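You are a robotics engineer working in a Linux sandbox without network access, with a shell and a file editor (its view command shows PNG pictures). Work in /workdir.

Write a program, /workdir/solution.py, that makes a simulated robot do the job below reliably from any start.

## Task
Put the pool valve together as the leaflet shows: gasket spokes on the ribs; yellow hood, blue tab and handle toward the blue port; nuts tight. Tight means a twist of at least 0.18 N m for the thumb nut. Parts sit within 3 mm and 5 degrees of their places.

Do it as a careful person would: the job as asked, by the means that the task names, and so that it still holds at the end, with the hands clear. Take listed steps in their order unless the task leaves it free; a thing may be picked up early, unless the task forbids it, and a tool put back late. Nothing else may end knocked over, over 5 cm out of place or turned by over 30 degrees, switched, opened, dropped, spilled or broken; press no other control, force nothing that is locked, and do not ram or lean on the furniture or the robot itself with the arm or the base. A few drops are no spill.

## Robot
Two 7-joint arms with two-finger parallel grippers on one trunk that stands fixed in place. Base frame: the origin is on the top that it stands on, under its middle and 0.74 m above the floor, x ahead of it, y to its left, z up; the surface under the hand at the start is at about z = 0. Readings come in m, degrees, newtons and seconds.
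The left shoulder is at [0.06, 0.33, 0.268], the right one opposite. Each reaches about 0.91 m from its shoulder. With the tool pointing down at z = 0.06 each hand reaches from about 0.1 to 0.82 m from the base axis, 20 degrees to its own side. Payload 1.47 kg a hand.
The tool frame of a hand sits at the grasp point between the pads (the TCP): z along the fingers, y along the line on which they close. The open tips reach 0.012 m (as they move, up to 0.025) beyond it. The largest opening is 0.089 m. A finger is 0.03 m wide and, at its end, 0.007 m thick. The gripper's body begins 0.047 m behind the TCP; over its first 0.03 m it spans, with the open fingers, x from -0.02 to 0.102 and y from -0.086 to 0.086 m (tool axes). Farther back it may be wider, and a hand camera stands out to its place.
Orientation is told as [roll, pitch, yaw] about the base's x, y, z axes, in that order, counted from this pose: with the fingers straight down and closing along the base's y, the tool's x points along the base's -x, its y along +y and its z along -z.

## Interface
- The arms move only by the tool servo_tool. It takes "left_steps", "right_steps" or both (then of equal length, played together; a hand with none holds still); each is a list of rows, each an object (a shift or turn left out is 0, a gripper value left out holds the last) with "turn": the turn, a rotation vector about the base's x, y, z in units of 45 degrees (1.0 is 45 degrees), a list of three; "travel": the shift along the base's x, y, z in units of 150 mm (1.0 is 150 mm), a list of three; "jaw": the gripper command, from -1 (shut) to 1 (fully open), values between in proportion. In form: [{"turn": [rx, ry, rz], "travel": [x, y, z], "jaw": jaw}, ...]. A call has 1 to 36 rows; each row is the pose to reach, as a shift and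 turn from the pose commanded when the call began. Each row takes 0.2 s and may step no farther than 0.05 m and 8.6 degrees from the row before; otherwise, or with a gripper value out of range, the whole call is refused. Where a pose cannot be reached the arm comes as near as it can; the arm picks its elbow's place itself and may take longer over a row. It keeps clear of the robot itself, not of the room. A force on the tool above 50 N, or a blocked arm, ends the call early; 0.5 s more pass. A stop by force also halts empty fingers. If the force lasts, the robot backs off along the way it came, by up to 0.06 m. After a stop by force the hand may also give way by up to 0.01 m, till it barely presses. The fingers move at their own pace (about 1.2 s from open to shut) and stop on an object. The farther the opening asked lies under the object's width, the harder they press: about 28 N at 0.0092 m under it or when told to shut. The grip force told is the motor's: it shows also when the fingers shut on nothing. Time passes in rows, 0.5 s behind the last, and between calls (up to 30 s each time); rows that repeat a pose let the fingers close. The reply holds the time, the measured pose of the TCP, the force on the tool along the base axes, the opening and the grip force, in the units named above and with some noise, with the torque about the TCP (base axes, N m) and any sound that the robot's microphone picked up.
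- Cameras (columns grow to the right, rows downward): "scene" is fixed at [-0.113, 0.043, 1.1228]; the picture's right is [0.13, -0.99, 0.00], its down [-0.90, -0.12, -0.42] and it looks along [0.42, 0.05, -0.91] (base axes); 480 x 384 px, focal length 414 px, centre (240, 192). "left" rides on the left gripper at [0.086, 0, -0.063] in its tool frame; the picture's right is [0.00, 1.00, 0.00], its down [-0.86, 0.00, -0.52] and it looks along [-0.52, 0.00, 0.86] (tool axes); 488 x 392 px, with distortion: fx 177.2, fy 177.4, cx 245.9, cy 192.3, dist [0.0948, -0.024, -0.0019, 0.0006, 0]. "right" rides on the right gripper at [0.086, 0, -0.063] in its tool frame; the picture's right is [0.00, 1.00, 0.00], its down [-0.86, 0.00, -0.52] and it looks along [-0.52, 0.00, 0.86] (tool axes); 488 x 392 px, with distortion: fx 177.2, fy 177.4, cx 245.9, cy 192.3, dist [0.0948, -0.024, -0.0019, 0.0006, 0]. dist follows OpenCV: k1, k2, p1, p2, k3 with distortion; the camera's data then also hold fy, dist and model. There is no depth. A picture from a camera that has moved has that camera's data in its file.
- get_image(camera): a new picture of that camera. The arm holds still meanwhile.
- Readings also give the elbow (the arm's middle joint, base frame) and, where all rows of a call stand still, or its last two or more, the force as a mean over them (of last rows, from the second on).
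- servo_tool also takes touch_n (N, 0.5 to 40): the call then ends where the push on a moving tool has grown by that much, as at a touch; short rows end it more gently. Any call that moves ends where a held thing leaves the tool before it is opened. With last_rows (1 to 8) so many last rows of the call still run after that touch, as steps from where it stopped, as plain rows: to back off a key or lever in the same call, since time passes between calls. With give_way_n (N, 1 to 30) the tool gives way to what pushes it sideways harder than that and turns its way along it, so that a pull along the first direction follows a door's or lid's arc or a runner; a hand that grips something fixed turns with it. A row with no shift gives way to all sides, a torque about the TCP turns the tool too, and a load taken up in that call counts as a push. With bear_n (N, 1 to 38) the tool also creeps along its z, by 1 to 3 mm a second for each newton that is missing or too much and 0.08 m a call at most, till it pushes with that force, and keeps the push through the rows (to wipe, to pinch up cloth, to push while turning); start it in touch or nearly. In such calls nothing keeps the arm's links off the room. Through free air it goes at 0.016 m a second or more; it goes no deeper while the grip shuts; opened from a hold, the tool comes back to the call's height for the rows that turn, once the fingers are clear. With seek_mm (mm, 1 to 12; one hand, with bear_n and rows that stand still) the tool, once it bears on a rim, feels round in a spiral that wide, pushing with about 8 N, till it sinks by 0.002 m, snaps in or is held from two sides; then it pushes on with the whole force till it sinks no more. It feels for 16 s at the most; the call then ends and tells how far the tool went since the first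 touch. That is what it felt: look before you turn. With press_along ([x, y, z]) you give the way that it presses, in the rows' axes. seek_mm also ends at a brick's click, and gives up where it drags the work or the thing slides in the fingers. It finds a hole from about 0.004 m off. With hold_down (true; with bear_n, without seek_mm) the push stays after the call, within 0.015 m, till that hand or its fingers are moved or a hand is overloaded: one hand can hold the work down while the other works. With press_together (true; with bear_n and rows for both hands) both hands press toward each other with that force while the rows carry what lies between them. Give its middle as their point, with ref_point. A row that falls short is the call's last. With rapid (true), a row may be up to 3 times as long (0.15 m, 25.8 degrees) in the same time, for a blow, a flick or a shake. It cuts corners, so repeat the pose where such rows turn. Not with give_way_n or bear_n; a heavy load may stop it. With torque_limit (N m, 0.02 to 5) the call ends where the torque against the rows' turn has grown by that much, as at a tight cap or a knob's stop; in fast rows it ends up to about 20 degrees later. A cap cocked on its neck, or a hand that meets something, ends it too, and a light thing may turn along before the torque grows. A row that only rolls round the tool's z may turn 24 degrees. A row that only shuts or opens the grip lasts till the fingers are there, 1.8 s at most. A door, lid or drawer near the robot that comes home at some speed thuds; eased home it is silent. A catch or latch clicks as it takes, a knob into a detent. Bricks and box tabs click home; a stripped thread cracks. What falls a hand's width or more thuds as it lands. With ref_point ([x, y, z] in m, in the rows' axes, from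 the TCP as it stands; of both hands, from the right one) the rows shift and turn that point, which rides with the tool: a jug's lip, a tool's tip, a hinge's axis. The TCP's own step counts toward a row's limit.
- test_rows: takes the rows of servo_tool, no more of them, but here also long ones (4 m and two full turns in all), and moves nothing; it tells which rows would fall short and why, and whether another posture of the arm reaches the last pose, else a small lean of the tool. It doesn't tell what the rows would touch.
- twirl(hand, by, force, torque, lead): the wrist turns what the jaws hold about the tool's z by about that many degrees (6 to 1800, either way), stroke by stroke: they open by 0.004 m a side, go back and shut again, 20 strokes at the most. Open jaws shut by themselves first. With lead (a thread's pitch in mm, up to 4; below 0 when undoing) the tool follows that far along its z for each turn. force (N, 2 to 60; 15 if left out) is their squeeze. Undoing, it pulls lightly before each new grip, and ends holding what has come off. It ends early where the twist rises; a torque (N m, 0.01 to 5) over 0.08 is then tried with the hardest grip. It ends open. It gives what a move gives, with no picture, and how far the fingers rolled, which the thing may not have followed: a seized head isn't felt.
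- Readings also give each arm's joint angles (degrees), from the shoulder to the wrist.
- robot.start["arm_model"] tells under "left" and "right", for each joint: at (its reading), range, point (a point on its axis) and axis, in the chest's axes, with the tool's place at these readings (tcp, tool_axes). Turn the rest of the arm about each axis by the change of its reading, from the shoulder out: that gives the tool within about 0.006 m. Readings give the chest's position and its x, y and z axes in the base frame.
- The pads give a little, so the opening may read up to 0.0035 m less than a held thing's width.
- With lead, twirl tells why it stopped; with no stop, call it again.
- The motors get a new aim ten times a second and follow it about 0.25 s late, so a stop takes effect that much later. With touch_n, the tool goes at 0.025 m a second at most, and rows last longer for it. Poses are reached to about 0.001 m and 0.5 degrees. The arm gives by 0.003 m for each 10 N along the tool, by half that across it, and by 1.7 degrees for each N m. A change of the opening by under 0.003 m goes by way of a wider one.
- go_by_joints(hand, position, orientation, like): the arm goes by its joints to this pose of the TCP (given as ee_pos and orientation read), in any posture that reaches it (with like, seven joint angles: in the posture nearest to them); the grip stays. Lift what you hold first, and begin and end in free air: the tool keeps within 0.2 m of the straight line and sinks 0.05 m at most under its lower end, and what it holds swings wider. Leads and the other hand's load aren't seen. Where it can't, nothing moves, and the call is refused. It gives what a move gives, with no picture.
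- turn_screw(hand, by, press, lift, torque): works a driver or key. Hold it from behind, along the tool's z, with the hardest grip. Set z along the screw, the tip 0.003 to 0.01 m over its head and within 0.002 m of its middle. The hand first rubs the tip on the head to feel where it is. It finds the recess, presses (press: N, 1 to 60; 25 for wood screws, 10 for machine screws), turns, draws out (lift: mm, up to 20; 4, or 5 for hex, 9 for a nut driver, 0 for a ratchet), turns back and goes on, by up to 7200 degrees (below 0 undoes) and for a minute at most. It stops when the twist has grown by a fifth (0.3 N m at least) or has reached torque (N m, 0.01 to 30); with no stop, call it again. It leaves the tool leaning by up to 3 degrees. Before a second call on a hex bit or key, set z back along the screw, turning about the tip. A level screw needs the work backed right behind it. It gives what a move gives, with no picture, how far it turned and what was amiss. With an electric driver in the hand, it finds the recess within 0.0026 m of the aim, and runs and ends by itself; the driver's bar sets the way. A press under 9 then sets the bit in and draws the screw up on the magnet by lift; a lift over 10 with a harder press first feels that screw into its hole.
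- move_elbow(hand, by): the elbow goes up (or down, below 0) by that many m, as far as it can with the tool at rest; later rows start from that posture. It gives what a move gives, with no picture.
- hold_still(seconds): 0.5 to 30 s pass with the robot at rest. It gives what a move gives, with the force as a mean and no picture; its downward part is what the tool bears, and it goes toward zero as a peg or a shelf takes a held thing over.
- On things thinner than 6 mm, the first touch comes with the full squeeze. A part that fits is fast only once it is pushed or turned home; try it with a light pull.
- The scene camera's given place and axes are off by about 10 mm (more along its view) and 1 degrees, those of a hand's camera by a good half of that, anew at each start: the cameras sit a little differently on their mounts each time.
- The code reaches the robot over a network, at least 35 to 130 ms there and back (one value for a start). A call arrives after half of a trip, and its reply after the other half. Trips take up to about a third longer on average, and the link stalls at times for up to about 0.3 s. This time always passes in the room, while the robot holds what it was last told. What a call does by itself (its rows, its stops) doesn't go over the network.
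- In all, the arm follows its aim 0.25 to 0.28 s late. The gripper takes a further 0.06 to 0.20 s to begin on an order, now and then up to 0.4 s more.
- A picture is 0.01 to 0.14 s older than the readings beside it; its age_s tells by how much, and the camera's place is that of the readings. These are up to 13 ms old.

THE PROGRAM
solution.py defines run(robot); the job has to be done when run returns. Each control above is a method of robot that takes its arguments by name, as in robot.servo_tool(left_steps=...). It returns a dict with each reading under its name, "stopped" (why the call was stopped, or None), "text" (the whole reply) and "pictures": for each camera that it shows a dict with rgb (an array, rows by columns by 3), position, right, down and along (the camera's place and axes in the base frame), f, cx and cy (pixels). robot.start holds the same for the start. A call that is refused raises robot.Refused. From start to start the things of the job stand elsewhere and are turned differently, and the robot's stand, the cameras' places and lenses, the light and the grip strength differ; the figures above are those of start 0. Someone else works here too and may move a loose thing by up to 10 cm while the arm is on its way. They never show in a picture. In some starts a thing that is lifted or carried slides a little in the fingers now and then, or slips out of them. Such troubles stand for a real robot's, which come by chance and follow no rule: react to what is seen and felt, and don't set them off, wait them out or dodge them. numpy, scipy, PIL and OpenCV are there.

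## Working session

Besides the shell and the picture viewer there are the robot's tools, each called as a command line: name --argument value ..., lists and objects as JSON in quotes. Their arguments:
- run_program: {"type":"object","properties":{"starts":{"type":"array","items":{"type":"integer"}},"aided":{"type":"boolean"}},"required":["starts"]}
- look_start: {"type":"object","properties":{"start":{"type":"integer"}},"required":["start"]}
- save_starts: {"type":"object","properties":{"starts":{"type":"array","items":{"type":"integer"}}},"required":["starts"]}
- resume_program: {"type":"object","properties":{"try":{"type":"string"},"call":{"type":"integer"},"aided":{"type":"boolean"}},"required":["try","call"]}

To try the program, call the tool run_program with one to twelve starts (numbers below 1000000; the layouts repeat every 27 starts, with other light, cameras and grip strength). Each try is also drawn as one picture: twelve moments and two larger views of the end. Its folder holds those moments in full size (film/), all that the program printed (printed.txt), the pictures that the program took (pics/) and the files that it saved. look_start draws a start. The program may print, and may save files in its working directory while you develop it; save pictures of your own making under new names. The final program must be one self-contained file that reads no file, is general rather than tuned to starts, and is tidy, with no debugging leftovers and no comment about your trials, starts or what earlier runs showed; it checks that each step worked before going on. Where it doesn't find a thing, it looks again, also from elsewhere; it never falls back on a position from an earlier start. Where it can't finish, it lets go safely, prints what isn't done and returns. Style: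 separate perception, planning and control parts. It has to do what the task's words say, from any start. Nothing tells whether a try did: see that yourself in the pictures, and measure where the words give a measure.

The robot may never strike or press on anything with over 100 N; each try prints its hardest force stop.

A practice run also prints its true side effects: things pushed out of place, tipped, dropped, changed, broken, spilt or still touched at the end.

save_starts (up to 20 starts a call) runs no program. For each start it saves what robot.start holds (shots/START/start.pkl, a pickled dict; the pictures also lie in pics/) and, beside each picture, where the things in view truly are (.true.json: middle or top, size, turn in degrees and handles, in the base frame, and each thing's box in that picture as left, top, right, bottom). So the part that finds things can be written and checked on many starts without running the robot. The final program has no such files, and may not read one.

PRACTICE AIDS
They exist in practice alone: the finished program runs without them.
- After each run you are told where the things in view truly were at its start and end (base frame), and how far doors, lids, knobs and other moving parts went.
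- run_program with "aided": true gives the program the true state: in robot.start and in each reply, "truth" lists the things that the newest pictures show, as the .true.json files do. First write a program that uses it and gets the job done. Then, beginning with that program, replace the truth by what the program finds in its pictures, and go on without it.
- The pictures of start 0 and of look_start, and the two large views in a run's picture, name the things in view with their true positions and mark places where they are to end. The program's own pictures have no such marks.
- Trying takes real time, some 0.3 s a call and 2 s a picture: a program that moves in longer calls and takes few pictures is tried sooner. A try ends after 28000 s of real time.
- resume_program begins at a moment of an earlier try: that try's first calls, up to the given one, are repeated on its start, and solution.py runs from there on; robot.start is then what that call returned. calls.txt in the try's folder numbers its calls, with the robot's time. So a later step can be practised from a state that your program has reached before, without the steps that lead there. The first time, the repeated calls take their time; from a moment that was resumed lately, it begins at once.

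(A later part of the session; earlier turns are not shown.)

```bash
cd /workdir; ls; wc -l src/*.py; cat src/j_job.py
```

```text
dev
pics
runs
shots
solution.py
src
start0
   220 src/a_geometry.py
   126 src/b_models.py
   210 src/c_view.py
   237 src/d_search.py
   143 src/e_scene.py
   187 src/f_reach.py
   296 src/g_plan.py
   123 src/h_arm.py
   226 src/i_workplace.py
   323 src/j_job.py
  2091 total

# ======================================================================================
# Control: the job
# ======================================================================================

THREAD_PITCH = 0.001
NUT_TORQUE, LEAST_TORQUE = 0.28, 0.22
HEADROOM = 0.025
VALVE_TOP = 0.155
MOST_TURNS = 30


def twist_reached(reason):
    """The twist that a twirl has put on, by the reason that it gives for stopping."""
    slipping = re.search(r"at about ([\d.]+) N m", reason or "")
    return NUT_TORQUE if "torque asked" in (reason or "") else float(slipping[1]) if slipping else 0.0


class Fitter:
    """Takes the parts one by one and fits them to the valve.

    It is `shaken` after a setback, and the valve is `jolted` after an insertion that did not succeed.
    """

    def __init__(self, robot):
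        self.robot, self.place = robot, Workplace(robot)
        self.scene, self.arms, self.seats = self.place.scene, self.place.arms, []
        self.shaken = self.jolted = self.squared = False

    def grasp(self, arm, thing, grip):
        """Brings the fingers in from over a grip, and shuts them."""
        goal, thing.views = thing.pose @ grip.tool, []
        if arm.tool.apart(drawn_back(goal, HOVER))[0] > 0.025:
            raise Setback(f"the {thing.kind.name} is not in front of the fingers")
        arm.aim_fingers(grip.opening)
        arm.move(drawn_back(goal, HOVER - 0.01), speed=0.01)
        if arm.move(drawn_back(goal, 0.012), touch_n=4):
            arm.settle(drawn_back(goal, 0.012))
            arm.move(goal, touch_n=4)
        note("  at grip", (arm.tool.p - goal.p) * 1e3, arm.stopped)
        if arm.tool.apart(goal)[0] > grip.spare or not arm.clasp(thing, grip):
            thing.misses.append(goal)
            arm.set_fingers(max(grip.opening, arm.gap + 0.004))
            arm.move(drawn_back(arm.tool, HOVER), speed=0.08)
            raise Setback(f"the fingers missed the {thing.kind.name}")

    def parts_for(self, seat):
        name = seat.kind.name
        if not self.scene.loose(name):
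            self.place.find(name)
        return sorted(self.scene.loose(name), key=lambda thing: np.linalg.norm(thing.middle - seat.pose.p))

    def fetch(self, parts, seat):
        """Takes up the first of the parts for a seat that a hand can get at, or first what lies on top of it."""
        for part in parts:
            thing = (self.scene.riders(part) + [part])[0]
            routes = self.place.routes(thing, seat if thing is part else None)
            pick = routes.best_pick({arm: np.linalg.norm(thing.middle - arm.tool.p) / 2 for arm in self.arms})
            if pick:
                break
        else:
            thing.astray = True
            raise Setback(f"there is no way to take the {thing.kind.name} as it seems to lie")
        arm, grip = pick
        ready = self.place.close_in(arm, thing, grip)
        if thing is part and seat.fits(part.pose):
            self.confirm(arm, part, seat)
        elif ready:
            self.grasp(arm, thing, grip)

    def lift(self, arm, seat):
        """Takes the held thing clear of what it lay on, or back out of its seat."""
        thing = arm.held
        if seat and seat.engages(thing.pose):
            out = ((seat.goals[0].p + seat.back - thing.pose.p) @ seat.way) * seat.way
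            arm.move(arm.tool.shifted(out), touch_n=15)
        clear = (VALVE_TOP if self.scene.over_valve(thing.middle) else RESTS_TOP) + HEADROOM
        rise = clear - thing.corners[:, 2].min()
        if rise > 0.005:
            arm.move(arm.tool.shifted(Z * min(0.01, rise / 2)), arm.tool.shifted(rise * Z), speed=0.08)

    def withdraw(self, arm, height):
        arm.move(arm.tool.shifted(Z * max(0.03, height - arm.tool.p[2])), speed=0.1)

    def hand_over(self, giver, leg):
        thing, taker = giver.held, self.place.other(giver)
        self.place.travel(giver, leg.goal @ giver.grip.tool)
        self.place.regard(giver)
        taker.aim_fingers(FULL_GAP)
        self.place.travel(taker, drawn_back(thing.pose @ leg.taken.tool, HOVER), alone=False)
        self.place.regard(giver, taker)
        self.grasp(taker, thing, leg.taken)
        giver.let_go()
        giver.move(drawn_back(giver.tool, HOVER), speed=0.1)

    def set_down(self, arm, goal):
        self.place.travel(arm, goal.shifted((RESTS_TOP + HEADROOM) * Z) @ arm.grip.tool)
        self.place.regard(arm)
        arm.move(goal @ arm.grip.tool, touch_n=4)
        thing = arm.held
        arm.let_go()
        thing.pose, thing.doubts = thing.kind.canonical(thing.pose), min(thing.doubts, 1)
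        self.withdraw(arm, 0.12)

    def line_up(self, arm, seat, goal):
        """Brings the held part to the start of its way in."""
        start = goal.shifted(seat.back)
        self.place.travel(arm, start.shifted(HEADROOM * Z) @ arm.grip.tool)
        if self.place.regard(arm, way=seat.way) < 0.27 and not arm.held.doubts:
            arm.held.doubts = 2
            raise Setback(f"the {seat.kind.name} is not held as planned")
        arm.move(start @ arm.grip.tool, speed=0.05)
        arm.settle(start @ arm.grip.tool, seat.way)

    def insert(self, arm, seat, goal):
        """Pushes the held part home; where it catches, looks whether it slid and feels for the way."""
        along = seat.way.tolist()

        def left():
            note("  insert", (arm.held.pose.p - goal.p) * 1e3, turn_between(goal.R, arm.held.pose.R), arm.force, arm.stopped)
            return (goal.p - arm.held.pose.p) @ seat.way

        def look():
            self.place.regard(arm, way=seat.way)

        def seek():
            arm.play([arm.tool], bear_n=8, seek_mm=4, press_along=along)

        def twist():
            widest = 90 * MM / seat.kind.shape.radius * 2
            turns = widest * np.sin(np.linspace(0, 2 * np.pi, 25))
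            arm.play([arm.tool.turned(rotation(seat.way, turn), arm.held.pose.p) for turn in turns], bear_n=5, press_along=along)

        def start_over(higher):
            start = goal.shifted(seat.back + higher * MM * Z) @ arm.grip.tool
            arm.move(arm.tool.shifted(((start.p - arm.tool.p) @ seat.way) * seat.way), start, speed=0.03)
            arm.settle(start, seat.way)

        remedies = [look, seek, twist, seek] if seat.kind.period == 360 else [look, seek]
        if seat.kind.name == "pin":
            remedies = [partial(start_over, higher) for higher in (2, -2, 4, -4, 6)]
        for remedy in [None] + remedies:
            if remedy:
                remedy()
            if left() >= 2.5 * MM:
                arm.move(arm.tool.shifted(seat.way * (left() + 0.002)), speed=left() / 4, touch_n=6 if remedy else 3)
            if left() < 2.5 * MM:
                return
        arm.held.doubts += 1
        raise Setback(f"the {seat.kind.name} did not go in")

    def push_home(self, arm, seat):
        """Pushes the pin up to its head with the side of the shut fingers."""
        pad, level = 0.0148, np.sign(arm.tool.R[:, 0] @ seat.way) * seat.way
        flush = Pose(seat.pose((0, 0, PIN.corners[:, 2].min() - pad)) + (tip_reach(0) - 0.005) * Z, np.c_[level, np.cross(-Z, level), -Z])
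        arm.set_fingers(0.032)
        arm.move(arm.tool.shifted(-0.025 * seat.way), speed=0.05)
        arm.move(flush.shifted(-0.012 * seat.way), speed=0.05)
        arm.set_fingers(0.0)
        arm.move(flush.shifted(0.003 * seat.way), touch_n=4)
        note("  pushed", (arm.tool.p - flush.p) * 1e3, arm.force, arm.gap, arm.stopped)
        arm.move(arm.tool.shifted(-0.008 * seat.way), speed=0.05)

    def straddle(self, thing, tools, gap):
        """Lowers the parted fingers of the handier arm round a thing on the valve, to one of some poses; gives that arm."""
        costs = {arm: self.place.planner(arm, thing).costs(tools, gap, HOVER * Z) for arm in self.arms}
        arm = min(self.arms, key=lambda arm: costs[arm].min() + np.linalg.norm(thing.middle - arm.tool.p))
        tool = tools[costs[arm].argmin()]
        arm.aim_fingers(gap)
        self.place.travel(arm, drawn_back(tool, 0.04))
        if not arm.move(tool, touch_n=4):
            raise Setback(f"the fingers met something beside the {thing.kind.name}")
        arm.settle(tool)
        return arm

    def square_up(self, seat):
        """Pinches the flat of the rotor's stem, which undoes any turn that the parts slid over it have given it."""
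        grips = on_stem_flat()
        arm = self.straddle(seat.part, [seat.pose @ grip.tool for grip in grips], grips[0].opening)
        arm.set_fingers(0.0)
        note("  squared", arm.tool, arm.gap, arm.force, arm.torque)
        self.squared = arm.gap < grips[0].width + 2 * MM
        arm.set_fingers(grips[0].opening)
        self.withdraw(arm, 0.195)

    def tighten(self, nut, seat):
        """Runs a nut down its stud in long light strokes and twirls it tight; gives the arm that did it."""
        place, nut.astray = seat.pose((0, 0, 0.03)), True
        arm = self.straddle(nut, [facing(place, yaw) for yaw in range(0, 360, 30)], 0.04)
        for _ in range(8):
            arm.roll(-165, place + THREAD_PITCH / 2 * Z, 0.033)
            free = arm.roll(170, place - THREAD_PITCH / 2 * Z, 0.0215, torque_limit=0.1)
            note("  stroke", arm.tool, arm.gap, arm.force, arm.joints.round())
            if arm.gap < 0.0225:
                raise Setback("there is no nut on the stud")
            if not free:
                break
        for _ in range(4):
            reply = self.robot.twirl(hand=arm.side, by=900, force=15, torque=NUT_TORQUE, lead=THREAD_PITCH / MM)
            arm.read(reply)
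            arm.aim_fingers(arm.gap)
            note("  twirl", arm.tool, reply["fingers rolled"], reply["strokes"], arm.stopped, arm.gap)
            if twist_reached(arm.stopped) >= LEAST_TORQUE and arm.gap > 0.028:
                nut.astray, nut.pose = False, seat.pose
                self.withdraw(arm, 0.17)
                return arm
        raise Setback("a nut did not become tight")

    def confirm(self, arm, part, seat):
        """Finishes a part that lies on its seat, and checks it there."""
        if seat.kind.name == "nut":
            arm = self.tighten(part, seat)
        if not self.place.inspect(arm, part, seat):
            raise Setback(f"the {seat.kind.name} does not sit right")
        seat.part, part.placed, self.jolted = part, True, False

    def carry_on(self, arm, seat):
        """Takes the held thing one leg further."""
        thing = arm.held
        own_seat = seat if thing.kind is seat.kind else None
        self.lift(arm, own_seat)
        leg = self.place.routes(thing, own_seat).next_leg(arm, arm.grip)
        if leg is None:
            raise Unfinished(f"the {thing.kind.name} cannot be brought to its place")
        if leg.taken:
            self.hand_over(arm, leg)
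        elif not leg.seat:
            self.set_down(arm, leg.goal)
        else:
            self.line_up(arm, seat, leg.goal)
            self.jolted = True
            self.insert(arm, seat, leg.goal)
            if seat.kind.name == "spring":
                arm.settle(leg.goal.shifted(MM * Z) @ arm.grip.tool)
            arm.let_go()
            if seat.kind.name == "pin":
                self.push_home(arm, seat)
            self.withdraw(arm, 0.17 if seat.kind.name == "nut" else 0.195)
            thing.pose = Pose(seat.pose.p, leg.goal.R)
            self.confirm(arm, thing, seat)

    def recover(self):
        """After a setback: frees the empty hands, and looks for what has gone astray."""
        for arm in self.arms:
            if not arm.held and arm.tool.p[2] < 0.18:
                arm.set_fingers(min(arm.gap + 0.01, FULL_GAP))
                self.withdraw(arm, 0.2)
        for thing in [thing for thing in self.scene.things if thing.astray]:
            self.scene.forget(thing)
            self.place.find(thing.kind.name, [thing.middle])
        self.shaken = False

    def review(self, seat):
        """Checks that a failed insertion has left the part before it on its seat."""
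        self.jolted = False
        views = self.place.look_over(seat.pose.p, 0.17)
        if views and not self.place.judge(views, seat.part, seat):
            seat.part.placed, seat.part = False, None

    def advance(self, seat):
        """Does the next thing toward filling a seat."""
        holder = next((arm for arm in self.arms if arm.held), None)
        before = self.seats[self.seats.index(seat) - 1]
        if self.shaken:
            self.recover()
        elif holder:
            self.carry_on(holder, seat)
        elif self.jolted and before.part and seat.kind.name in ("cover", "pin"):
            self.review(before)
        elif seat.kind.name == "handle" and not self.squared and seat.turns < 4:
            self.square_up(self.seats[1])
        else:
            parts = self.parts_for(seat)
            if seat.kind.name == "nut" and seat.engages(parts[0].pose) and parts[0].pose.tilt < 20:
                self.confirm(None, parts[0], seat)
            else:
                self.fetch(parts, seat)

    def unfilled(self):
        return [seat for seat in self.seats if not seat.part]

    def assemble(self):
        self.place.survey()
        self.seats = seats_on(self.scene.one("body").pose)
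        while self.unfilled():
            seat = self.unfilled()[0]
            seat.turns += 1
            if seat.turns > MOST_TURNS:
                raise Unfinished(f"too many setbacks with the {seat.kind.name}")
            try:
                self.advance(seat)
            except (Setback, self.robot.Refused) as setback:
                print(f"Setback: {setback}.")
                note("SETBACK", setback)
                self.shaken = True

    def leave(self):
        """Puts down what a hand still holds, and takes both hands clear."""
        for arm in self.arms:
            try:
                if arm.held:
                    self.lift(arm, None)
                    leg = self.place.routes(arm.held, None).next_leg(arm, arm.grip)
                    if leg:
                        self.set_down(arm, leg.goal)
                    else:
                        arm.move(arm.tool.shifted(-Z * arm.held.corners[:, 2].min()), touch_n=4)
                        arm.let_go()
                if arm.tool.p[2] < 0.28:
                    self.withdraw(arm, 0.3)
            except (Setback, self.robot.Refused) as setback:
                print(f"Setback: {setback}.")


def run(robot):
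    fitter = Fitter(robot)
    try:
        fitter.assemble()
        print("The valve is assembled.")
    except (Unfinished, Setback, robot.Refused) as reason:
        names = [seat.kind.name for seat in fitter.unfilled()] or ["any part"]
        print(f"Stopped: {reason}. Not fitted: {', '.join(names)}.")
    fitter.leave()
```

```bash
cd /workdir; cat src/h_arm.py; cat src/f_reach.py
```

```text
# ======================================================================================
# Control: one arm
# ======================================================================================


class Setback(Exception):
    """A step went wrong in a way that a fresh look and another try may mend."""


def spaced(start, waypoints, speed):
    """Poses for the rows of a move through waypoints, gentle at both ends; speed is in m/s."""
    poses = [start] + list(waypoints)
    costs = [max(np.linalg.norm(b.p - a.p) / (0.2 * speed), np.linalg.norm(turn_between(a.R, b.R)) / 8.2, 1e-6)
             for a, b in zip(poses, poses[1:])]
    marks = np.r_[0, np.cumsum(costs)]
    paces = np.ones(int(np.ceil(marks[-1])) + (marks[-1] > 2))
    paces[[0, -1]] = 0.5
    times = np.minimum(np.cumsum(paces) / paces.sum() * marks[-1], marks[-1])
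    p, R = stack(poses)
    places = np.stack([np.interp(times, marks, axis) for axis in p.T], 1)
    return [Pose(*pose) for pose in zip(places, Slerp(marks, Rotation.from_matrix(R))(times).as_matrix())]


class Arm:
    """One arm with its gripper and camera, its latest readings and what it holds."""

    def __init__(self, robot, side):
        self.robot, self.side, self.camera, self.jaw = robot, side, Camera(), 1.0
        chest = Pose(robot.start["chest position"], np.array(robot.start["chest axes"]).T)
        self.linkage = Linkage(robot.start["arm_model"][side], chest)
        self.outward = np.sign(self.linkage.shoulder[1])
        self.held, self.grip, self.shortfalls = None, None, []
        self.read(robot.start)

    def read(self, reply):
        reading = {name[len(self.side) + 1:]: value for name, value in reply.items() if name.startswith(self.side + "_")}
        self.tool = Pose(reading["ee_pos"], Rotation.from_euler("xyz", reading["orientation"], True).as_matrix() @ DOWN)
        self.gap, self.joints = max(reading["finger_gap"], 0.0), np.array(reading["joint angles"])
        self.force = np.array(reading.get("mean force", reading["contact_force"]))
        self.torque, self.stopped, self.text = np.array(reading["torque"]), reply["stopped"], reply["text"]
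        if self.held:
            self.held.pose = self.tool @ self.grip.tool.inv
            if self.gap < max(0.5 * self.grip.width, self.grip.width - 0.009) or reading["gripper_force"] < 5:
                thing, self.held = self.held, None
                thing.astray = True
                raise Setback(f"the {thing.kind.name} slipped out of the fingers")
        return not self.stopped

    def play(self, poses, **options):
        """Runs rows to these poses, counted from where the tool is; False if something stopped them."""
        origin = self.tool
        while poses:
            turns = np.array([turn_between(origin.R, pose.R) for pose in poses[:36]])
            count = int(np.cumprod(np.linalg.norm(turns, axis=1) < 170).sum())
            rows = [{"travel": ((pose.p - origin.p) / 0.15).tolist(), "turn": (turn / 45).tolist(), "jaw": self.jaw}
                    for pose, turn in zip(poses[:count], turns)]
            if not self.read(self.robot.servo_tool(**{self.side + "_steps": rows}, **options)):
                return False
            origin, poses = poses[count - 1], poses[count:]
            if poses and self.tool.apart(origin)[0] > 0.01:
                return False
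        return True

    def move(self, *waypoints, speed=0.2, **options):
        return self.play(spaced(self.tool, waypoints, speed), **options)

    def roll(self, angle, place, gap, **options):
        """Sets the fingers, then rolls the upright tool till its wrist is wound clockwise to an angle.

        Meanwhile the tool eases toward a place. False if something stopped it.
        """
        self.aim_fingers(gap)
        degrees, shift = angle - self.joints[6] * self.linkage.roll_sense, 0.6 * (place - self.tool.p)
        rows = [{"travel": (share * shift / 0.15).tolist(), "turn": [0, 0, float(-share * degrees / 45)], "jaw": self.jaw}
                for share in np.linspace(0, 1, max(int(abs(degrees) / 23) + 2, 6))]
        return self.read(self.robot.servo_tool(**{self.side + "_steps": rows}, **options))

    def settle(self, pose, way=Z):
        """Corrects what is left of the way to a pose; an error along `way` counts less."""
        for _ in range(4):
            off = pose.p - self.tool.p
            if np.linalg.norm(off - 0.5 * (off @ way) * way) > 0.7 * MM or self.tool.apart(pose)[1] > 0.5:
                self.move(pose, speed=0.05)
        note("  settled", self.tool.p - pose.p, turn_between(pose.R, self.tool.R))

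    def go_by_joints(self, pose, joints):
        angles = Rotation.from_matrix(pose.R @ DOWN).as_euler("xyz", True)
        try:
            return self.read(self.robot.go_by_joints(
                hand=self.side, position=pose.p.tolist(), orientation=angles.tolist(), like=joints.tolist()))
        except self.robot.Refused:
            return False

    def aim_fingers(self, gap):
        """Sets the opening that the fingers take during the next rows."""
        self.jaw = float(np.clip(2 * gap / FULL_GAP - 1, -1, 1))

    def set_fingers(self, gap):
        self.aim_fingers(gap)
        return self.play([self.tool])

    def clasp(self, thing, grip):
        """Shuts the fingers on a thing, which they centre between them; False if it is not there."""
        self.set_fingers(0.0)
        note("  clasp", thing.kind.name, self.gap, grip.width, self.force)
        if not -4.5 * MM < self.gap - grip.width < 1.8 * MM:
            return False
        holds = thing.pose.inv @ self.tool
        self.held = thing
        self.grip = Grip(holds @ Pose(Y * holds.inv(grip.point)[1]), grip.point, grip.width, grip.opening, clearance=-MM)
        return True

    def let_go(self):
        self.held = None
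        self.set_fingers(self.grip.opening)

    def rest(self, seconds=0.5):
        self.read(self.robot.hold_still(seconds=seconds))

    def look(self):
        self.rest()
        return View(self.robot.get_image(camera=self.side)["pictures"][self.side], self.camera, self.tool, self.gap)

# ======================================================================================
# Planning: where the arms can go, and by which way
# ======================================================================================


def stack(poses):
    return np.array([pose.p for pose in poses]), np.array([pose.R for pose in poses])


def facing(place, yaw, pitch=0.0):
    """A tool pose with the camera looking toward `yaw`; a positive pitch makes it look more steeply down."""
    return Pose(place, rotation(Z, yaw) @ rotation(Y, pitch) @ DOWN)


def aimed_at(target, distance, yaw, pitch=0.0):
    """The tool pose that has a target in the middle of the picture."""
    tool = facing((0, 0, 0), yaw, pitch)
    return tool.shifted(target - (tool @ CAMERA)(distance * Z))


def drawn_back(tool, by):
    return tool.shifted(-by * tool.R[:, 2])


class Linkage:
    """The joints of one arm."""

    def __init__(self, model, chest):
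        self.zero, self.range = np.array(model["at"]), np.array(model["range"])
        self.points, self.axes = chest(model["point"]), unit(np.array(model["axis"]) @ chest.R.T)
        self.tool, self.shoulder = chest @ Pose(model["tcp"], np.array(model["tool_axes"]).T), self.points[0]
        self.roll_sense = np.sign(self.axes[6] @ self.tool.R[:, 2])

    def forward(self, joints):
        """For rows of joint angles the tool's places and axes, and each joint's place and axis."""
        turns = np.radians(joints - self.zero)[..., None] * self.axes
        turns = Rotation.from_rotvec(turns.reshape(-1, 3)).as_matrix().reshape(-1, 7, 3, 3)
        R, p, points, axes = np.tile(np.eye(3), (len(turns), 1, 1)), 0, [], []
        for i in range(7):
            points.append(R @ self.points[i] + p)
            axes.append(R @ self.axes[i])
            R = R @ turns[:, i]
            p = points[-1] - R @ self.points[i]
        return R @ self.tool.p + p, R @ self.tool.R, np.stack(points, 1), np.stack(axes, 1)

    def solve(self, poses):
        """Joint angles with the elbow up for tool poses, and how many degrees they leave to a limit."""
        p, R = stack(poses)
        out = p - 0.2 * R[:, :, 2] - self.shoulder
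        heading = np.degrees(np.arctan2(out[:, 1], out[:, 0]))
        joints = np.tile([0.0, 0, 0, 110, 0, 70, 0], (len(p), 1))
        joints[:, 0] = heading * np.sign(self.axes[0, 2])
        _, near, _, axes = self.forward(joints)
        joints[:, 6] = np.einsum("ni,ni->n", Rotation.from_matrix(R @ near.transpose(0, 2, 1)).as_rotvec(True), axes[:, 6])
        for _ in range(40):
            at, near, points, axes = self.forward(joints)
            error = np.c_[p - at, 0.2 * Rotation.from_matrix(R @ near.transpose(0, 2, 1)).as_rotvec()]
            jacobian = np.concatenate([np.cross(axes, at[:, None] - points), 0.2 * axes], 2)
            upright_elbow = -0.3 * np.radians(joints) * (0, 0, 1, 0, 0.2, 0, 0)
            rest = error - np.einsum("nji,nj->ni", jacobian, upright_elbow)
            gram = jacobian.transpose(0, 2, 1) @ jacobian + 1e-5 * np.eye(6)
            step = np.degrees(upright_elbow + (jacobian @ np.linalg.solve(gram, rest[..., None]))[..., 0])
            joints = joints + step * 20 / np.maximum(np.abs(step).max(1, keepdims=True), 20)
            joints[:, 6] = wrap(joints[:, 6])
            joints[:, :6] = np.clip(joints[:, :6], *self.range[:6].T)
            if np.abs(step).max() < 0.1:
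                break
        room = np.minimum(joints - self.range[:, 0], self.range[:, 1] - joints).min(1)
        return joints, np.where(np.linalg.norm(error, axis=1) < MM, room, -1)

    def posture_gap(self, first, second):
        """How unlike two postures at one tool pose are; above 1 the elbow or the wrist is wound otherwise."""
        elbows = self.forward(np.array([first, second]))[2][:, 3]
        return max(np.linalg.norm(elbows[0] - elbows[1]) / 0.1, np.abs(first - second)[4:].max() / 45)

    def balls(self, joints):
        """Centres and radii of balls that cover the wrist, the forearm and the elbow."""
        points = self.forward(joints)[2]
        elbow, wrist, flange = points[:, 3], points[:, 5], points[:, 6]
        centres = [flange, (flange + wrist) / 2] + [wrist + share * (elbow - wrist) for share in (0, 0.25, 0.5, 0.75, 1)]
        return np.stack(centres, 1), np.array([45, 62, 55, 55, 55, 60, 70]) * MM

    def clearances(self, joints, obstacles):
        """Per posture the arm's least distance to the table and to the obstacles other than its own base."""
        centres, radii = self.balls(joints)
        foreign = [(shape, pose) for shape, pose in obstacles if np.linalg.norm((pose.p - self.shoulder)[:2]) > 0.01]
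        return np.minimum(clearances(centres, radii, foreign), (centres[..., 2] - radii).min(1) - RESTS_TOP)


@lru_cache(maxsize=None)
def hand_balls(gap):
    """Centres in the tool frame and radii of balls that cover the gripper and its camera."""
    inner, tip, balls = gap / 2 / MM, tip_reach(gap) / MM, []
    for s in (-1, 1):
        balls += [(x, s * (inner + y), tip - z, 0) for x in (-15, -7.5, 0, 7.5, 15) for y in (0, 7.5) for z in (0, 8, 20, 34)]
        balls += [(x, s * (inner + 12.5), tip - z, 0) for x in (-9, 0, 9) for z in (9, 24)]
        balls += [(x, s * (inner + 11), tip - 46, 8) for x in (-8, 8)]
        balls += [(0, s * (inner + 19), tip - 53, 10), (0, s * (inner + 26), tip - 61, 10), (0, s * (inner / 2 + 30), -65, 14)]
    balls += [(0, y, -69, 22) for y in (-30, -15, 0, 15, 30)] + [(0, 0, z, 48) for z in (-110, -145, -180)]
    balls += [(86, 0, -65, 21), (65, 0, -92, 14), (-35, 0, -100, 26)]
    balls = np.array(balls) * MM
    return balls[:, :3], balls[:, 3]


class Cloud:
    """An obstacle made of balls."""

    def __init__(self, centres, radii):
        self.centres, self.radii = centres, radii
        self.corners = np.vstack([centres - radii[:, None], centres + radii[:, None]])

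    def distance(self, points):
        return (np.linalg.norm(points[:, None] - self.centres, axis=2) - self.radii).min(1)


def arm_cloud(linkage, joints, tool, gap):
    """The room that a hand and its arm take up."""
    (hand, hand_radii), (arm, arm_radii) = hand_balls(round(gap, 3)), linkage.balls(joints[None])
    return Cloud(np.vstack([tool(hand), arm[0]]), np.r_[hand_radii, arm_radii]), Pose()


def clearances(centres, radii, obstacles, enough=0.04):
    """Per row of balls the least distance to the (shape, pose) obstacles, counted up to `enough`."""
    result = np.full(centres.shape[:2], enough)
    radii = np.broadcast_to(radii, result.shape)
    for shape, pose in obstacles:
        local = pose.inv(centres)
        box = np.maximum(local - shape.corners.max(0), shape.corners.min(0) - local).max(2)
        near = box - radii < enough
        if near.any():
            distance = np.maximum(shape.distance(local[near]), box[near])
            result[near] = np.minimum(result[near], distance - radii[near])
    return result.min(1)


def carried(poses, points):
    """Tool-frame points at each of the tool poses."""
    p, R = stack(poses)
    return points @ R.transpose(0, 2, 1) + p[:, None]


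def hand_clearances(poses, gap, obstacles):
    centres, radii = hand_balls(round(gap, 3))
    return clearances(carried(poses, centres), radii, obstacles)


def hand_heights(poses, gap):
    centres, radii = hand_balls(round(gap, 3))
    return (carried(poses, centres)[..., 2] - radii).min(1)


def strains(linkage, poses, obstacles):
    """Per tool pose a cost that grows toward the arm's limits, and is infinite where the arm cannot be."""
    joints, room = linkage.solve(poses)
    free = linkage.clearances(joints, obstacles)
    cost = ramp(room, 45, 5) + ramp(room, 8, 1) + ramp(free, 0.04, 0.01) + 0.5 * ramp(joints[:, 3], 70, 30)
    return np.where((room > 1) & (free > 0.01), cost + 0.001 * np.abs(joints[:, 6]), np.inf)


def swing(linkage, start, goal, gap, load, obstacles, floor):
    """A way between two tool poses: up, round by the joints as low over the floor as is safe, and down.

    `load` holds tool-frame points of what is carried. Gives the poses on the way and the
    joint angles at the two ends of the swing, or None if there is no safe way.
    """
    centres, radii = hand_balls(round(gap, 3))
    centres, radii = np.vstack([centres, load]), np.r_[radii, np.zeros(len(load))]
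    shares, best = np.linspace(0, 1, 25), (-np.inf, None)
    for height in np.arange(min(start.p[2], goal.p[2]), max(start.p[2], goal.p[2], 0.42) + 0.01, 0.02):
        ends = [pose.shifted(Z * max(0, height - pose.p[2])) for pose in (start, goal)]
        joints, room = linkage.solve(ends)
        between = joints[0] + shares[:, None] * (joints[1] - joints[0])
        p, R = linkage.forward(between)[:2]
        p[:, 2] = ends[0].p[2] + shares * (ends[1].p[2] - ends[0].p[2])
        way = [ends[0]] + [Pose(*pose) for pose in zip(p[1:-1], R[1:-1])] + [ends[1]]
        points = carried(way, centres)
        free = np.minimum.reduce([clearances(points, radii, obstacles), linkage.clearances(between, obstacles),
                                  (points[..., 2] - radii).min(1) - floor])
        from_ends = np.linalg.norm(points - points[[0, -1], None], axis=3).max(2)
        wanted = np.minimum(0.025, (free[[0, -1], None] - 0.002 + 0.1 * from_ends).min(0))
        spare = (free - wanted).min()
        if spare > best[0] and room[1] >= 0 and free[-1] > 0 and (free > np.minimum(wanted, 0.006) - 0.002).all():
            best = spare, (way + [goal], joints)
            if spare >= 0:
                break
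    return best[1]
```

```bash
cd /workdir; cat src/i_workplace.py; cat src/e_scene.py
```

```text
# ======================================================================================
# Control: both arms, and looking about
# ======================================================================================


class Unfinished(Exception):
    """The job cannot go on."""


class Workplace:
    """Moves the arms among the things, and keeps the scene up to date."""

    def __init__(self, robot):
        self.robot = robot
        self.arms = [Arm(robot, side) for side in ("left", "right")]
        self.scene = Scene([arm.linkage.shoulder for arm in self.arms])

    def other(self, arm):
        return self.arms[arm is self.arms[0]]

    def station(self, arm, heading):
        """A pose high on a circle round the arm's base, looking back toward it; the upper arm stands nearly upright."""
        heading *= arm.outward
        return facing((*(arm.linkage.shoulder[:2] + polar(0.4, heading)), 0.3), heading + 180, 5)

    def over_table(self, pose):
        return self.scene.table.inside((pose @ CAMERA).p) > 0.12

    def parking(self, arm):
        poses = [self.station(arm, heading) for heading in (55, 40, 22, 5, -12)]
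        return next(filter(self.over_table, poses), poses[-1])

    def obstacles(self, arm, *without):
        """What an arm has to keep clear of, apart from the other arm's moving links."""
        own, other = (upright(*each.linkage.shoulder[:2]) for each in (arm, self.other(arm)))
        return self.scene.solids(*without) + self.scene.walls + [(OWN_COLUMN, own), (OTHER_COLUMN, other)]

    def planner(self, arm, *without):
        """A planner for one arm, with the other one parked."""
        other = self.other(arm)
        parked = self.parking(other)
        cloud = arm_cloud(other.linkage, other.linkage.solve([parked])[0][0], parked, FULL_GAP)
        return Planner(arm.linkage, self.obstacles(arm, *without) + [cloud], self.scene.table, arm.shortfalls)

    def routes(self, thing, seat):
        return Routes({arm: self.planner(arm, thing) for arm in self.arms}, thing, seat)

    def travel(self, arm, goal, alone=True):
        """Swings a hand to a pose in free air; if it is to work alone, the other arm parks first."""
        other = self.other(arm)
        if alone:
            self.park(other)
        obstacles = self.obstacles(arm, arm.held) + [arm_cloud(other.linkage, other.joints, other.tool, other.gap)]
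        load = arm.grip.tool.inv(arm.held.kind.shape.corners[::3]) if arm.held else np.zeros((0, 3))
        gap = arm.gap if arm.held else max(arm.gap, (arm.jaw + 1) / 2 * FULL_GAP)
        plan = swing(arm.linkage, arm.tool, goal, gap, load, obstacles, RESTS_TOP)
        if plan is None or goal.tilt < 110 or hand_clearances([goal], gap, obstacles)[0] < 0:
            arm.shortfalls.append(goal)
            raise Setback(f"the {arm.side} arm has no clear way")
        way, joints = plan
        if arm.linkage.posture_gap(arm.joints, joints[0]) > 1 and not arm.held:
            arm.move(way[0])
            if arm.go_by_joints(way[-2].shifted(Z * max(0, 0.25 - way[-2].p[2])), joints[1]):
                way = way[-2:]
        arm.move(*way, speed=0.24)
        note("travel", arm.side, goal, np.round(arm.tool.apart(goal), 4), arm.joints.round(), joints[1].round(), arm.stopped)
        shift, turn = arm.tool.apart(goal)
        if shift > 0.008 or turn > 4:
            arm.shortfalls.append(goal)
            raise Setback(f"the {arm.side} arm did not get to its pose")

    def park(self, arm):
        if arm.tool.apart(self.parking(arm))[0] > 0.03:
            self.travel(arm, self.parking(arm), alone=False)

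    def look_from(self, arm, poses):
        """A list with the view from the easiest of some poses; empty if the arm gets to none."""
        pose = self.planner(arm).best_look(poses)
        if pose is None:
            return []
        arm.aim_fingers(FULL_GAP)
        try:
            self.travel(arm, pose)
        except Setback:
            return []
        return [arm.look()]

    def sweep(self):
        """Views of the whole table; each hand goes outward only as far as it has seen the table reach."""
        views = []
        for arm in sorted(self.arms, key=lambda arm: arm.outward * arm.tool.p[1]):
            own = [View(self.robot.start["pictures"][arm.side], arm.camera, arm.tool, arm.gap)]
            for heading in (-30, 5, 40):
                if heading < 0 or self.over_table(self.station(arm, heading)):
                    with suppress(Setback):
                        self.travel(arm, self.station(arm, heading), alone=False)
                    own.append(arm.look())
                    arm.camera.find_mount(own)
                    arm.camera.learn_tint(own)
                    self.scene.table = Table(views + own, self.scene.solids())
            views += own
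            with suppress(Setback):
                self.park(arm)
        self.scene.fence_in()
        return views

    def circle(self, arm, centre):
        """Near views of a place from four sides."""
        out = centre - arm.linkage.shoulder
        heading, views = np.degrees(np.arctan2(out[1], out[0])) + 180, []
        for turn, pitch in ((135, 0), (45, -15), (-45, 10), (-135, 25))[::int(arm.outward)]:
            views += self.look_from(arm, [aimed_at(centre, 0.19, heading + turn * share, tip)
                                          for share in (1, 1.15) for tip in (pitch, 15, 30)])
        return views

    def look_over(self, place, distance):
        """Views of a place from two sides, by the nearer arm if it can get there."""
        for arm in sorted(self.arms, key=lambda arm: np.linalg.norm(place - arm.linkage.shoulder)):
            out = place - arm.linkage.shoulder
            heading, views = np.degrees(np.arctan2(out[1], out[0])) + 180, []
            for side in (-1, 1):
                views += self.look_from(arm, [aimed_at(place, distance, heading + side * turn, pitch)
                                              for pitch in (10, -10, 25) for turn in (60, 30, 100)])
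            if views:
                return views
        return []

    def find(self, name, near=()):
        """Looks for a missing thing round the places `near`, then round the valve, all over the table and on the valve."""
        scene, kind, best = self.scene, KINDS[name], (FAINT, None)
        low, high = scene.table.span
        spread = [np.array([x, y, 0.0]) for x in (0.45, 0.2) for y in np.linspace(low + 0.2, high - 0.2, 5)]
        known = [*near, *(body.pose.p for body in scene.all("body"))]
        spread.sort(key=lambda place: np.linalg.norm(place - known[0]) if known else 0)
        for place in known + spread + [body.middle for body in scene.all("body")]:
            views = self.look_over(np.array([*place[:2], 0.06 * scene.over_valve(place)]), 0.26)
            rating, pose = max(scene.sightings(views, kind, place), key=by_score, default=(0, None))
            note("find", name, place, rating, pose)
            if rating > 0.7 * FAINT:
                thing = Thing(kind, pose)
                closer = self.look_over(thing.middle, 0.16 + kind.shape.radius / 2) if rating < kind.sure else []
                if closer:
                    rating = scene.track(thing, *closer) * scene.trust(kind, thing.pose)
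                best = max(best, (rating, thing), key=by_score)
            if best[0] > kind.sure:
                break
        if best[1] is None:
            raise Unfinished(f"the {name} is nowhere to be seen")
        scene.things.append(best[1])

    def survey(self):
        """Finds the valve body, sets the cameras right by it, and finds the parts."""
        scene, views = self.scene, self.sweep()
        scene.take_stock(views, ("leaflet", "body"))
        for name in scene.missing(("leaflet", "body")):
            self.find(name)
        scene.refit_leaflet(views)
        centre = scene.one("body").pose((0, 0, 0.07))
        close = [view for arm in self.arms[::-1] for view in self.circle(arm, centre)]
        note("calibrated", scene.calibrate(close), scene.one("body").pose)
        views += close
        scene.refit_leaflet(views)
        scene.table = Table(views, scene.solids())
        scene.take_stock(views)

    def close_in(self, arm, thing, grip):
        """Looks at a thing from beside and from over its grip; False if it turns out to lie otherwise than supposed."""
        over = drawn_back(thing.pose @ grip.tool, HOVER)
        j7 = arm.linkage.solve([over])[0][0, 6]
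        views = self.look_from(arm, [over @ upright(0, 0, -0.01, -turn * np.sign(j7 + 1e-6))
                                     for turn in (80, 55, -80, -55) if abs(abs(j7) - turn) < 165])
        arm.aim_fingers(FULL_GAP)
        self.travel(arm, over)
        if self.scene.track(thing, *views, arm.look()) < FAINT:
            thing.astray = True
            raise Setback(f"the {thing.kind.name} is not where it was seen")
        shift, turn = over.apart(drawn_back(thing.pose @ grip.tool, HOVER))
        return shift < 0.015 and turn < 10 and np.isfinite(self.planner(arm, thing).pick_costs(thing, [grip])[0])

    def regard(self, arm, *helpers, way=-Z):
        """Corrects by a look how the held thing sits in the fingers, where it may have slid or swung.

        One view tells a small thing's distance poorly, so its shift is taken to lie mostly along `way`.
        Gives the share of the edges that were found.
        """
        thing, across = arm.held, unit(np.cross(arm.tool.R[:, 1], way))
        axes = np.c_[across, arm.tool.R[:, 1], np.cross(across, arm.tool.R[:, 1])]
        finder = self.scene.finder([looker.look() for looker in (arm, *helpers)], thing)
        shape, pivot = thing.kind.shape, thing.pose(arm.grip.point)
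        pose, support = fit(shape, thing.pose, finder.views, stiffness((0.5, 0.3, 2, 0.7, 2, 0.7), axes), finder.screens, THOROUGH)
        guesses = [thing.pose.shifted(-slide * MM * Z).turned(rotation(axes[:, 1], swing), pivot)
                   for slide, swing in ((0, 0), (5, 0), (10, 0), (2, -10), (2, 10))]
        slid, firmer = max((fit(shape, guess, finder.views, stiffness((4, 0.3, 4, 1, 8, 1), axes), finder.screens, THOROUGH)
                            for guess in guesses), key=lambda result: result[1])
        note("  before", thing.kind.name, thing.pose, fit(shape, thing.pose, finder.views, stiffness((0.01,) * 6), finder.screens, (0.8,))[1])
        note("  regard", thing.kind.name, pose, support, (pose.p - thing.pose.p) @ axes * 1e3, turn_between(thing.pose.R, pose.R) @ axes)
        note("   loose", thing.kind.name, slid, firmer, (slid.p - thing.pose.p) @ axes * 1e3, turn_between(thing.pose.R, slid.R) @ axes)
        pose = slid if firmer > 1.2 * support else pose
        if shape.small and not helpers:
            sight = unit(pose(shape.middle) - finder.views[0].eye.p)
            weighted = (sight @ axes * (16, 16, 1)) @ axes.T
            pose = pose.shifted(sight * (weighted @ (pivot - pose(arm.grip.point))) / (weighted @ sight))
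        note("   final", thing.kind.name, pose)
        thing.pose = pose
        arm.grip.tool = thing.pose.inv @ arm.tool
        return max(support, firmer)

    def judge(self, views, thing, seat, *limits):
        """Whether the views show a part on its seat; if not, notes where it seems to be."""
        rating, pose = self.scene.finder(views, thing).sight(thing.kind, thing.pose, stiffness((2, 2, 3, 2, 2, 5)), THOROUGH)
        note("INSPECT", thing.kind.name, rating, pose, np.multiply(seat.miss(pose), (1e3, 1)), len(views))
        good = rating > FAINT and seat.fits(pose, *limits)
        if not good and len(views) > 1:
            thing.pose = thing.kind.canonical(pose)
        return good

    def inspect(self, arm, thing, seat):
        """Whether a part sits on its seat; where the first look leaves doubt, a second one decides."""
        arm.set_fingers(FULL_GAP)
        views = [arm.look()]
        if self.judge(views, thing, seat, 0.003, 2.5):
            return True
        views += self.look_from(arm, [facing((*seat.pose.p[:2], 0.2), arm.tool.yaw + 180 + turn)
                                      for turn in (90, -90, 60, -60, 130, -130)])
        return self.judge(views, thing, seat)

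# ======================================================================================
# Perception: what is where
# ======================================================================================

STOCK = {"leaflet": 1, "body": 1, "cover": 1, "rotor": 1, "gasket": 1, "handle": 1, "nut": 4, "washer": 1, "spring": 1, "pin": 1}
LOOK_ALIKES = (("leaflet",), ("body",), ("cover",), ("rotor",), ("gasket",), ("handle",), ("nut",), ("washer", "spring", "pin"))
FAINT = 0.3
VALVE_FLOORS = (0.058, 0.085)


class Thing:
    """A thing at its last known pose, with the near views that show it there.

    `misses` lists the tool poses at which the fingers failed to take it, and `doubts` counts
    the signs that it is not held as supposed.
    """

    def __init__(self, kind, pose):
        self.kind, self.pose, self.views, self.misses = kind, kind.canonical(pose), [], []
        self.placed, self.astray, self.doubts = False, False, 0

    @property
    def corners(self):
        return self.pose(self.kind.shape.corners)

    @property
    def middle(self):
        return self.pose(self.kind.shape.middle)


class Scene:
    """The things found so far, each where it was last seen."""

    def __init__(self, shoulders):
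        self.fixtures = [(POLE, Pose())] + [(ARM_BASE, upright(*shoulder[:2])) for shoulder in shoulders]
        self.things, self.mistakes, self.walls, self.table = [], [], [], None

    def all(self, name):
        return [thing for thing in self.things if thing.kind.name == name]

    def one(self, name):
        return self.all(name)[0]

    def missing(self, names=STOCK):
        return [name for name in names if len(self.all(name)) < STOCK[name]]

    def loose(self, name=None):
        return [thing for thing in self.things if not thing.placed and thing.kind.name not in ("body", "leaflet")
                and name in (None, thing.kind.name)]

    def riders(self, thing):
        """The small loose things that lie on top of a large one."""
        def rides(other):
            around = other.middle + other.kind.shape.radius * np.c_[PROBES[::10], np.zeros(50)] * 0.7
            below = np.vstack([around - depth * Z for depth in (0.004, 0.008, 0.012, 0.016)])
            higher = thing.pose.inv(other.middle)[2] > 0.006 and thing.pose.tilt < 45
            return higher and thing.kind.shape.distance(thing.pose.inv(below)).min() < 0

        return [other for other in self.loose() if other.kind.shape.small and not thing.kind.shape.small and rides(other)]

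    def over_valve(self, place, margin=0.0):
        return any(np.linalg.norm((place - body.pose.p)[:2]) < 0.09 + margin for body in self.all("body"))

    def solids(self, *without):
        return self.fixtures + [(thing.kind.shape, thing.pose) for thing in self.things if thing not in without]

    def fence_in(self):
        """Sets bounds at the table's two ends, beyond which other furniture may stand."""
        low, high = self.table.span
        self.walls = [(WALL, upright(0, high)), (WALL, upright(0, low, yaw=180))]

    def finder(self, views, *without):
        return Finder(views, self.solids(*without), self.table)

    def take_stock(self, views, names=STOCK, box=WORK_AREA):
        """Adds those of the missing things that the views show."""
        for group in LOOK_ALIKES:
            sightings = [(rating, Thing(KINDS[name], pose)) for name in self.missing(names) if name in group
                         for rating, pose in self.finder(views).search(KINDS[name], box, STOCK[name] - len(self.all(name)))]
            for rating, thing in sorted(sightings, key=by_score, reverse=True):
                taken = any(np.linalg.norm(thing.middle - other.middle) < 0.02 for other in self.things
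                            if other.kind.name in group)
                if rating > FAINT and not taken and self.missing([thing.kind.name]):
                    note("stock", thing.kind.name, round(rating, 2), thing.pose)
                    self.things.append(thing)

    def trust(self, kind, pose):
        """Less than 1 where such a thing was supposed before and then not found, and 0 where one is fitted."""
        middle = pose(kind.shape.middle)
        if any(thing.placed and np.linalg.norm(middle - thing.middle) < 0.025 for thing in self.all(kind.name)):
            return 0.0
        return 0.8 ** sum(wrong is kind and np.linalg.norm(middle - at) < 0.015 for wrong, at in self.mistakes)

    def sightings(self, views, kind, place):
        """(rating, pose) of things of a kind round a place, on the table or, if the place is up there, on the valve."""
        found = self.finder(views).search(kind, square(place, 0.2)) if views else []
        if views and self.over_valve(place, 0.04) and place[2] > RESTS_TOP:
            box = square(self.one("body").pose.p, 0.1)
            found += [(rating * ramp(rating, 0.3, 0.65), pose) for floor in VALVE_FLOORS
                      for rating, pose in self.finder(views).search(kind, box, 1, floor) if self.over_valve(pose(kind.shape.middle))]
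        return [(rating * self.trust(kind, pose), pose) for rating, pose in found]

    def track(self, thing, *views):
        """Finds a thing anew with further near views; gives the rating.

        If the newest view alone shows it better elsewhere, it was moved after the others were taken.
        """
        kind, eye = thing.kind, views[-1].eye.p
        thing.views = thing.views[-2:] + list(views)
        rating, pose = self.finder(thing.views, thing).follow(kind, thing.pose)
        for fresh in (list(views), [views[-1]]):
            if rating < kind.sure + 0.1 and len(fresh) < len(thing.views):
                newer, moved = self.finder(fresh, thing).follow(kind, thing.pose)
                aside = np.cross(moved(kind.shape.middle) - thing.middle, unit(thing.middle - eye))
                if newer > rating + 0.1 and np.linalg.norm(aside) > 0.008:
                    rating, pose, thing.views = newer, moved, fresh
        note("  track", kind.name, rating, pose, len(thing.views))
        if rating > FAINT:
            thing.pose = kind.canonical(pose)
        return rating

    def forget(self, thing):
        self.things.remove(thing)
        self.mistakes.append((thing.kind, thing.middle))

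    def refit_leaflet(self, views):
        """Places the leaflet anew, erring toward the work; its panels look alike, so its whole length is scanned."""
        leaflet = self.one("leaflet")
        finder, pose = self.finder(views, leaflet), upright(*leaflet.pose.p[:2], 0, leaflet.pose.yaw)
        pose = max((pose @ Pose(along * X) for along in np.linspace(-0.2, 0.2, 27)),
                   key=lambda slid: finder.agreement(leaflet.kind, slid)[0])
        near = finder.nearest(LEAFLET, pose.p, 6)
        guess = near.best_shift(leaflet.kind, pose, 0.02)[1]
        pose = near.sight(leaflet.kind, guess, stiffness((15, 15, 0.1, 0.05, 0.05, 5)), (6, 4, 2.5, 1.5))[1]
        leaflet.pose = pose.shifted(-0.004 * pose.R[:, 1])

    def calibrate(self, views):
        """Fits the valve body and the cameras' mounts together; gives the share of edges found."""
        body, cameras = self.one("body"), list({id(view.camera): view.camera for view in views}.values())
        body.pose, support = fit(BODY, upright(*body.pose.p[:2], 0, body.pose.yaw), views,
                                 stiffness((10, 10, 0.02, 0.01, 0.01, 5)), self.solids(body), (5, 3, 2, 1.2, 0.8, 0.7), cameras)
        return support
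```

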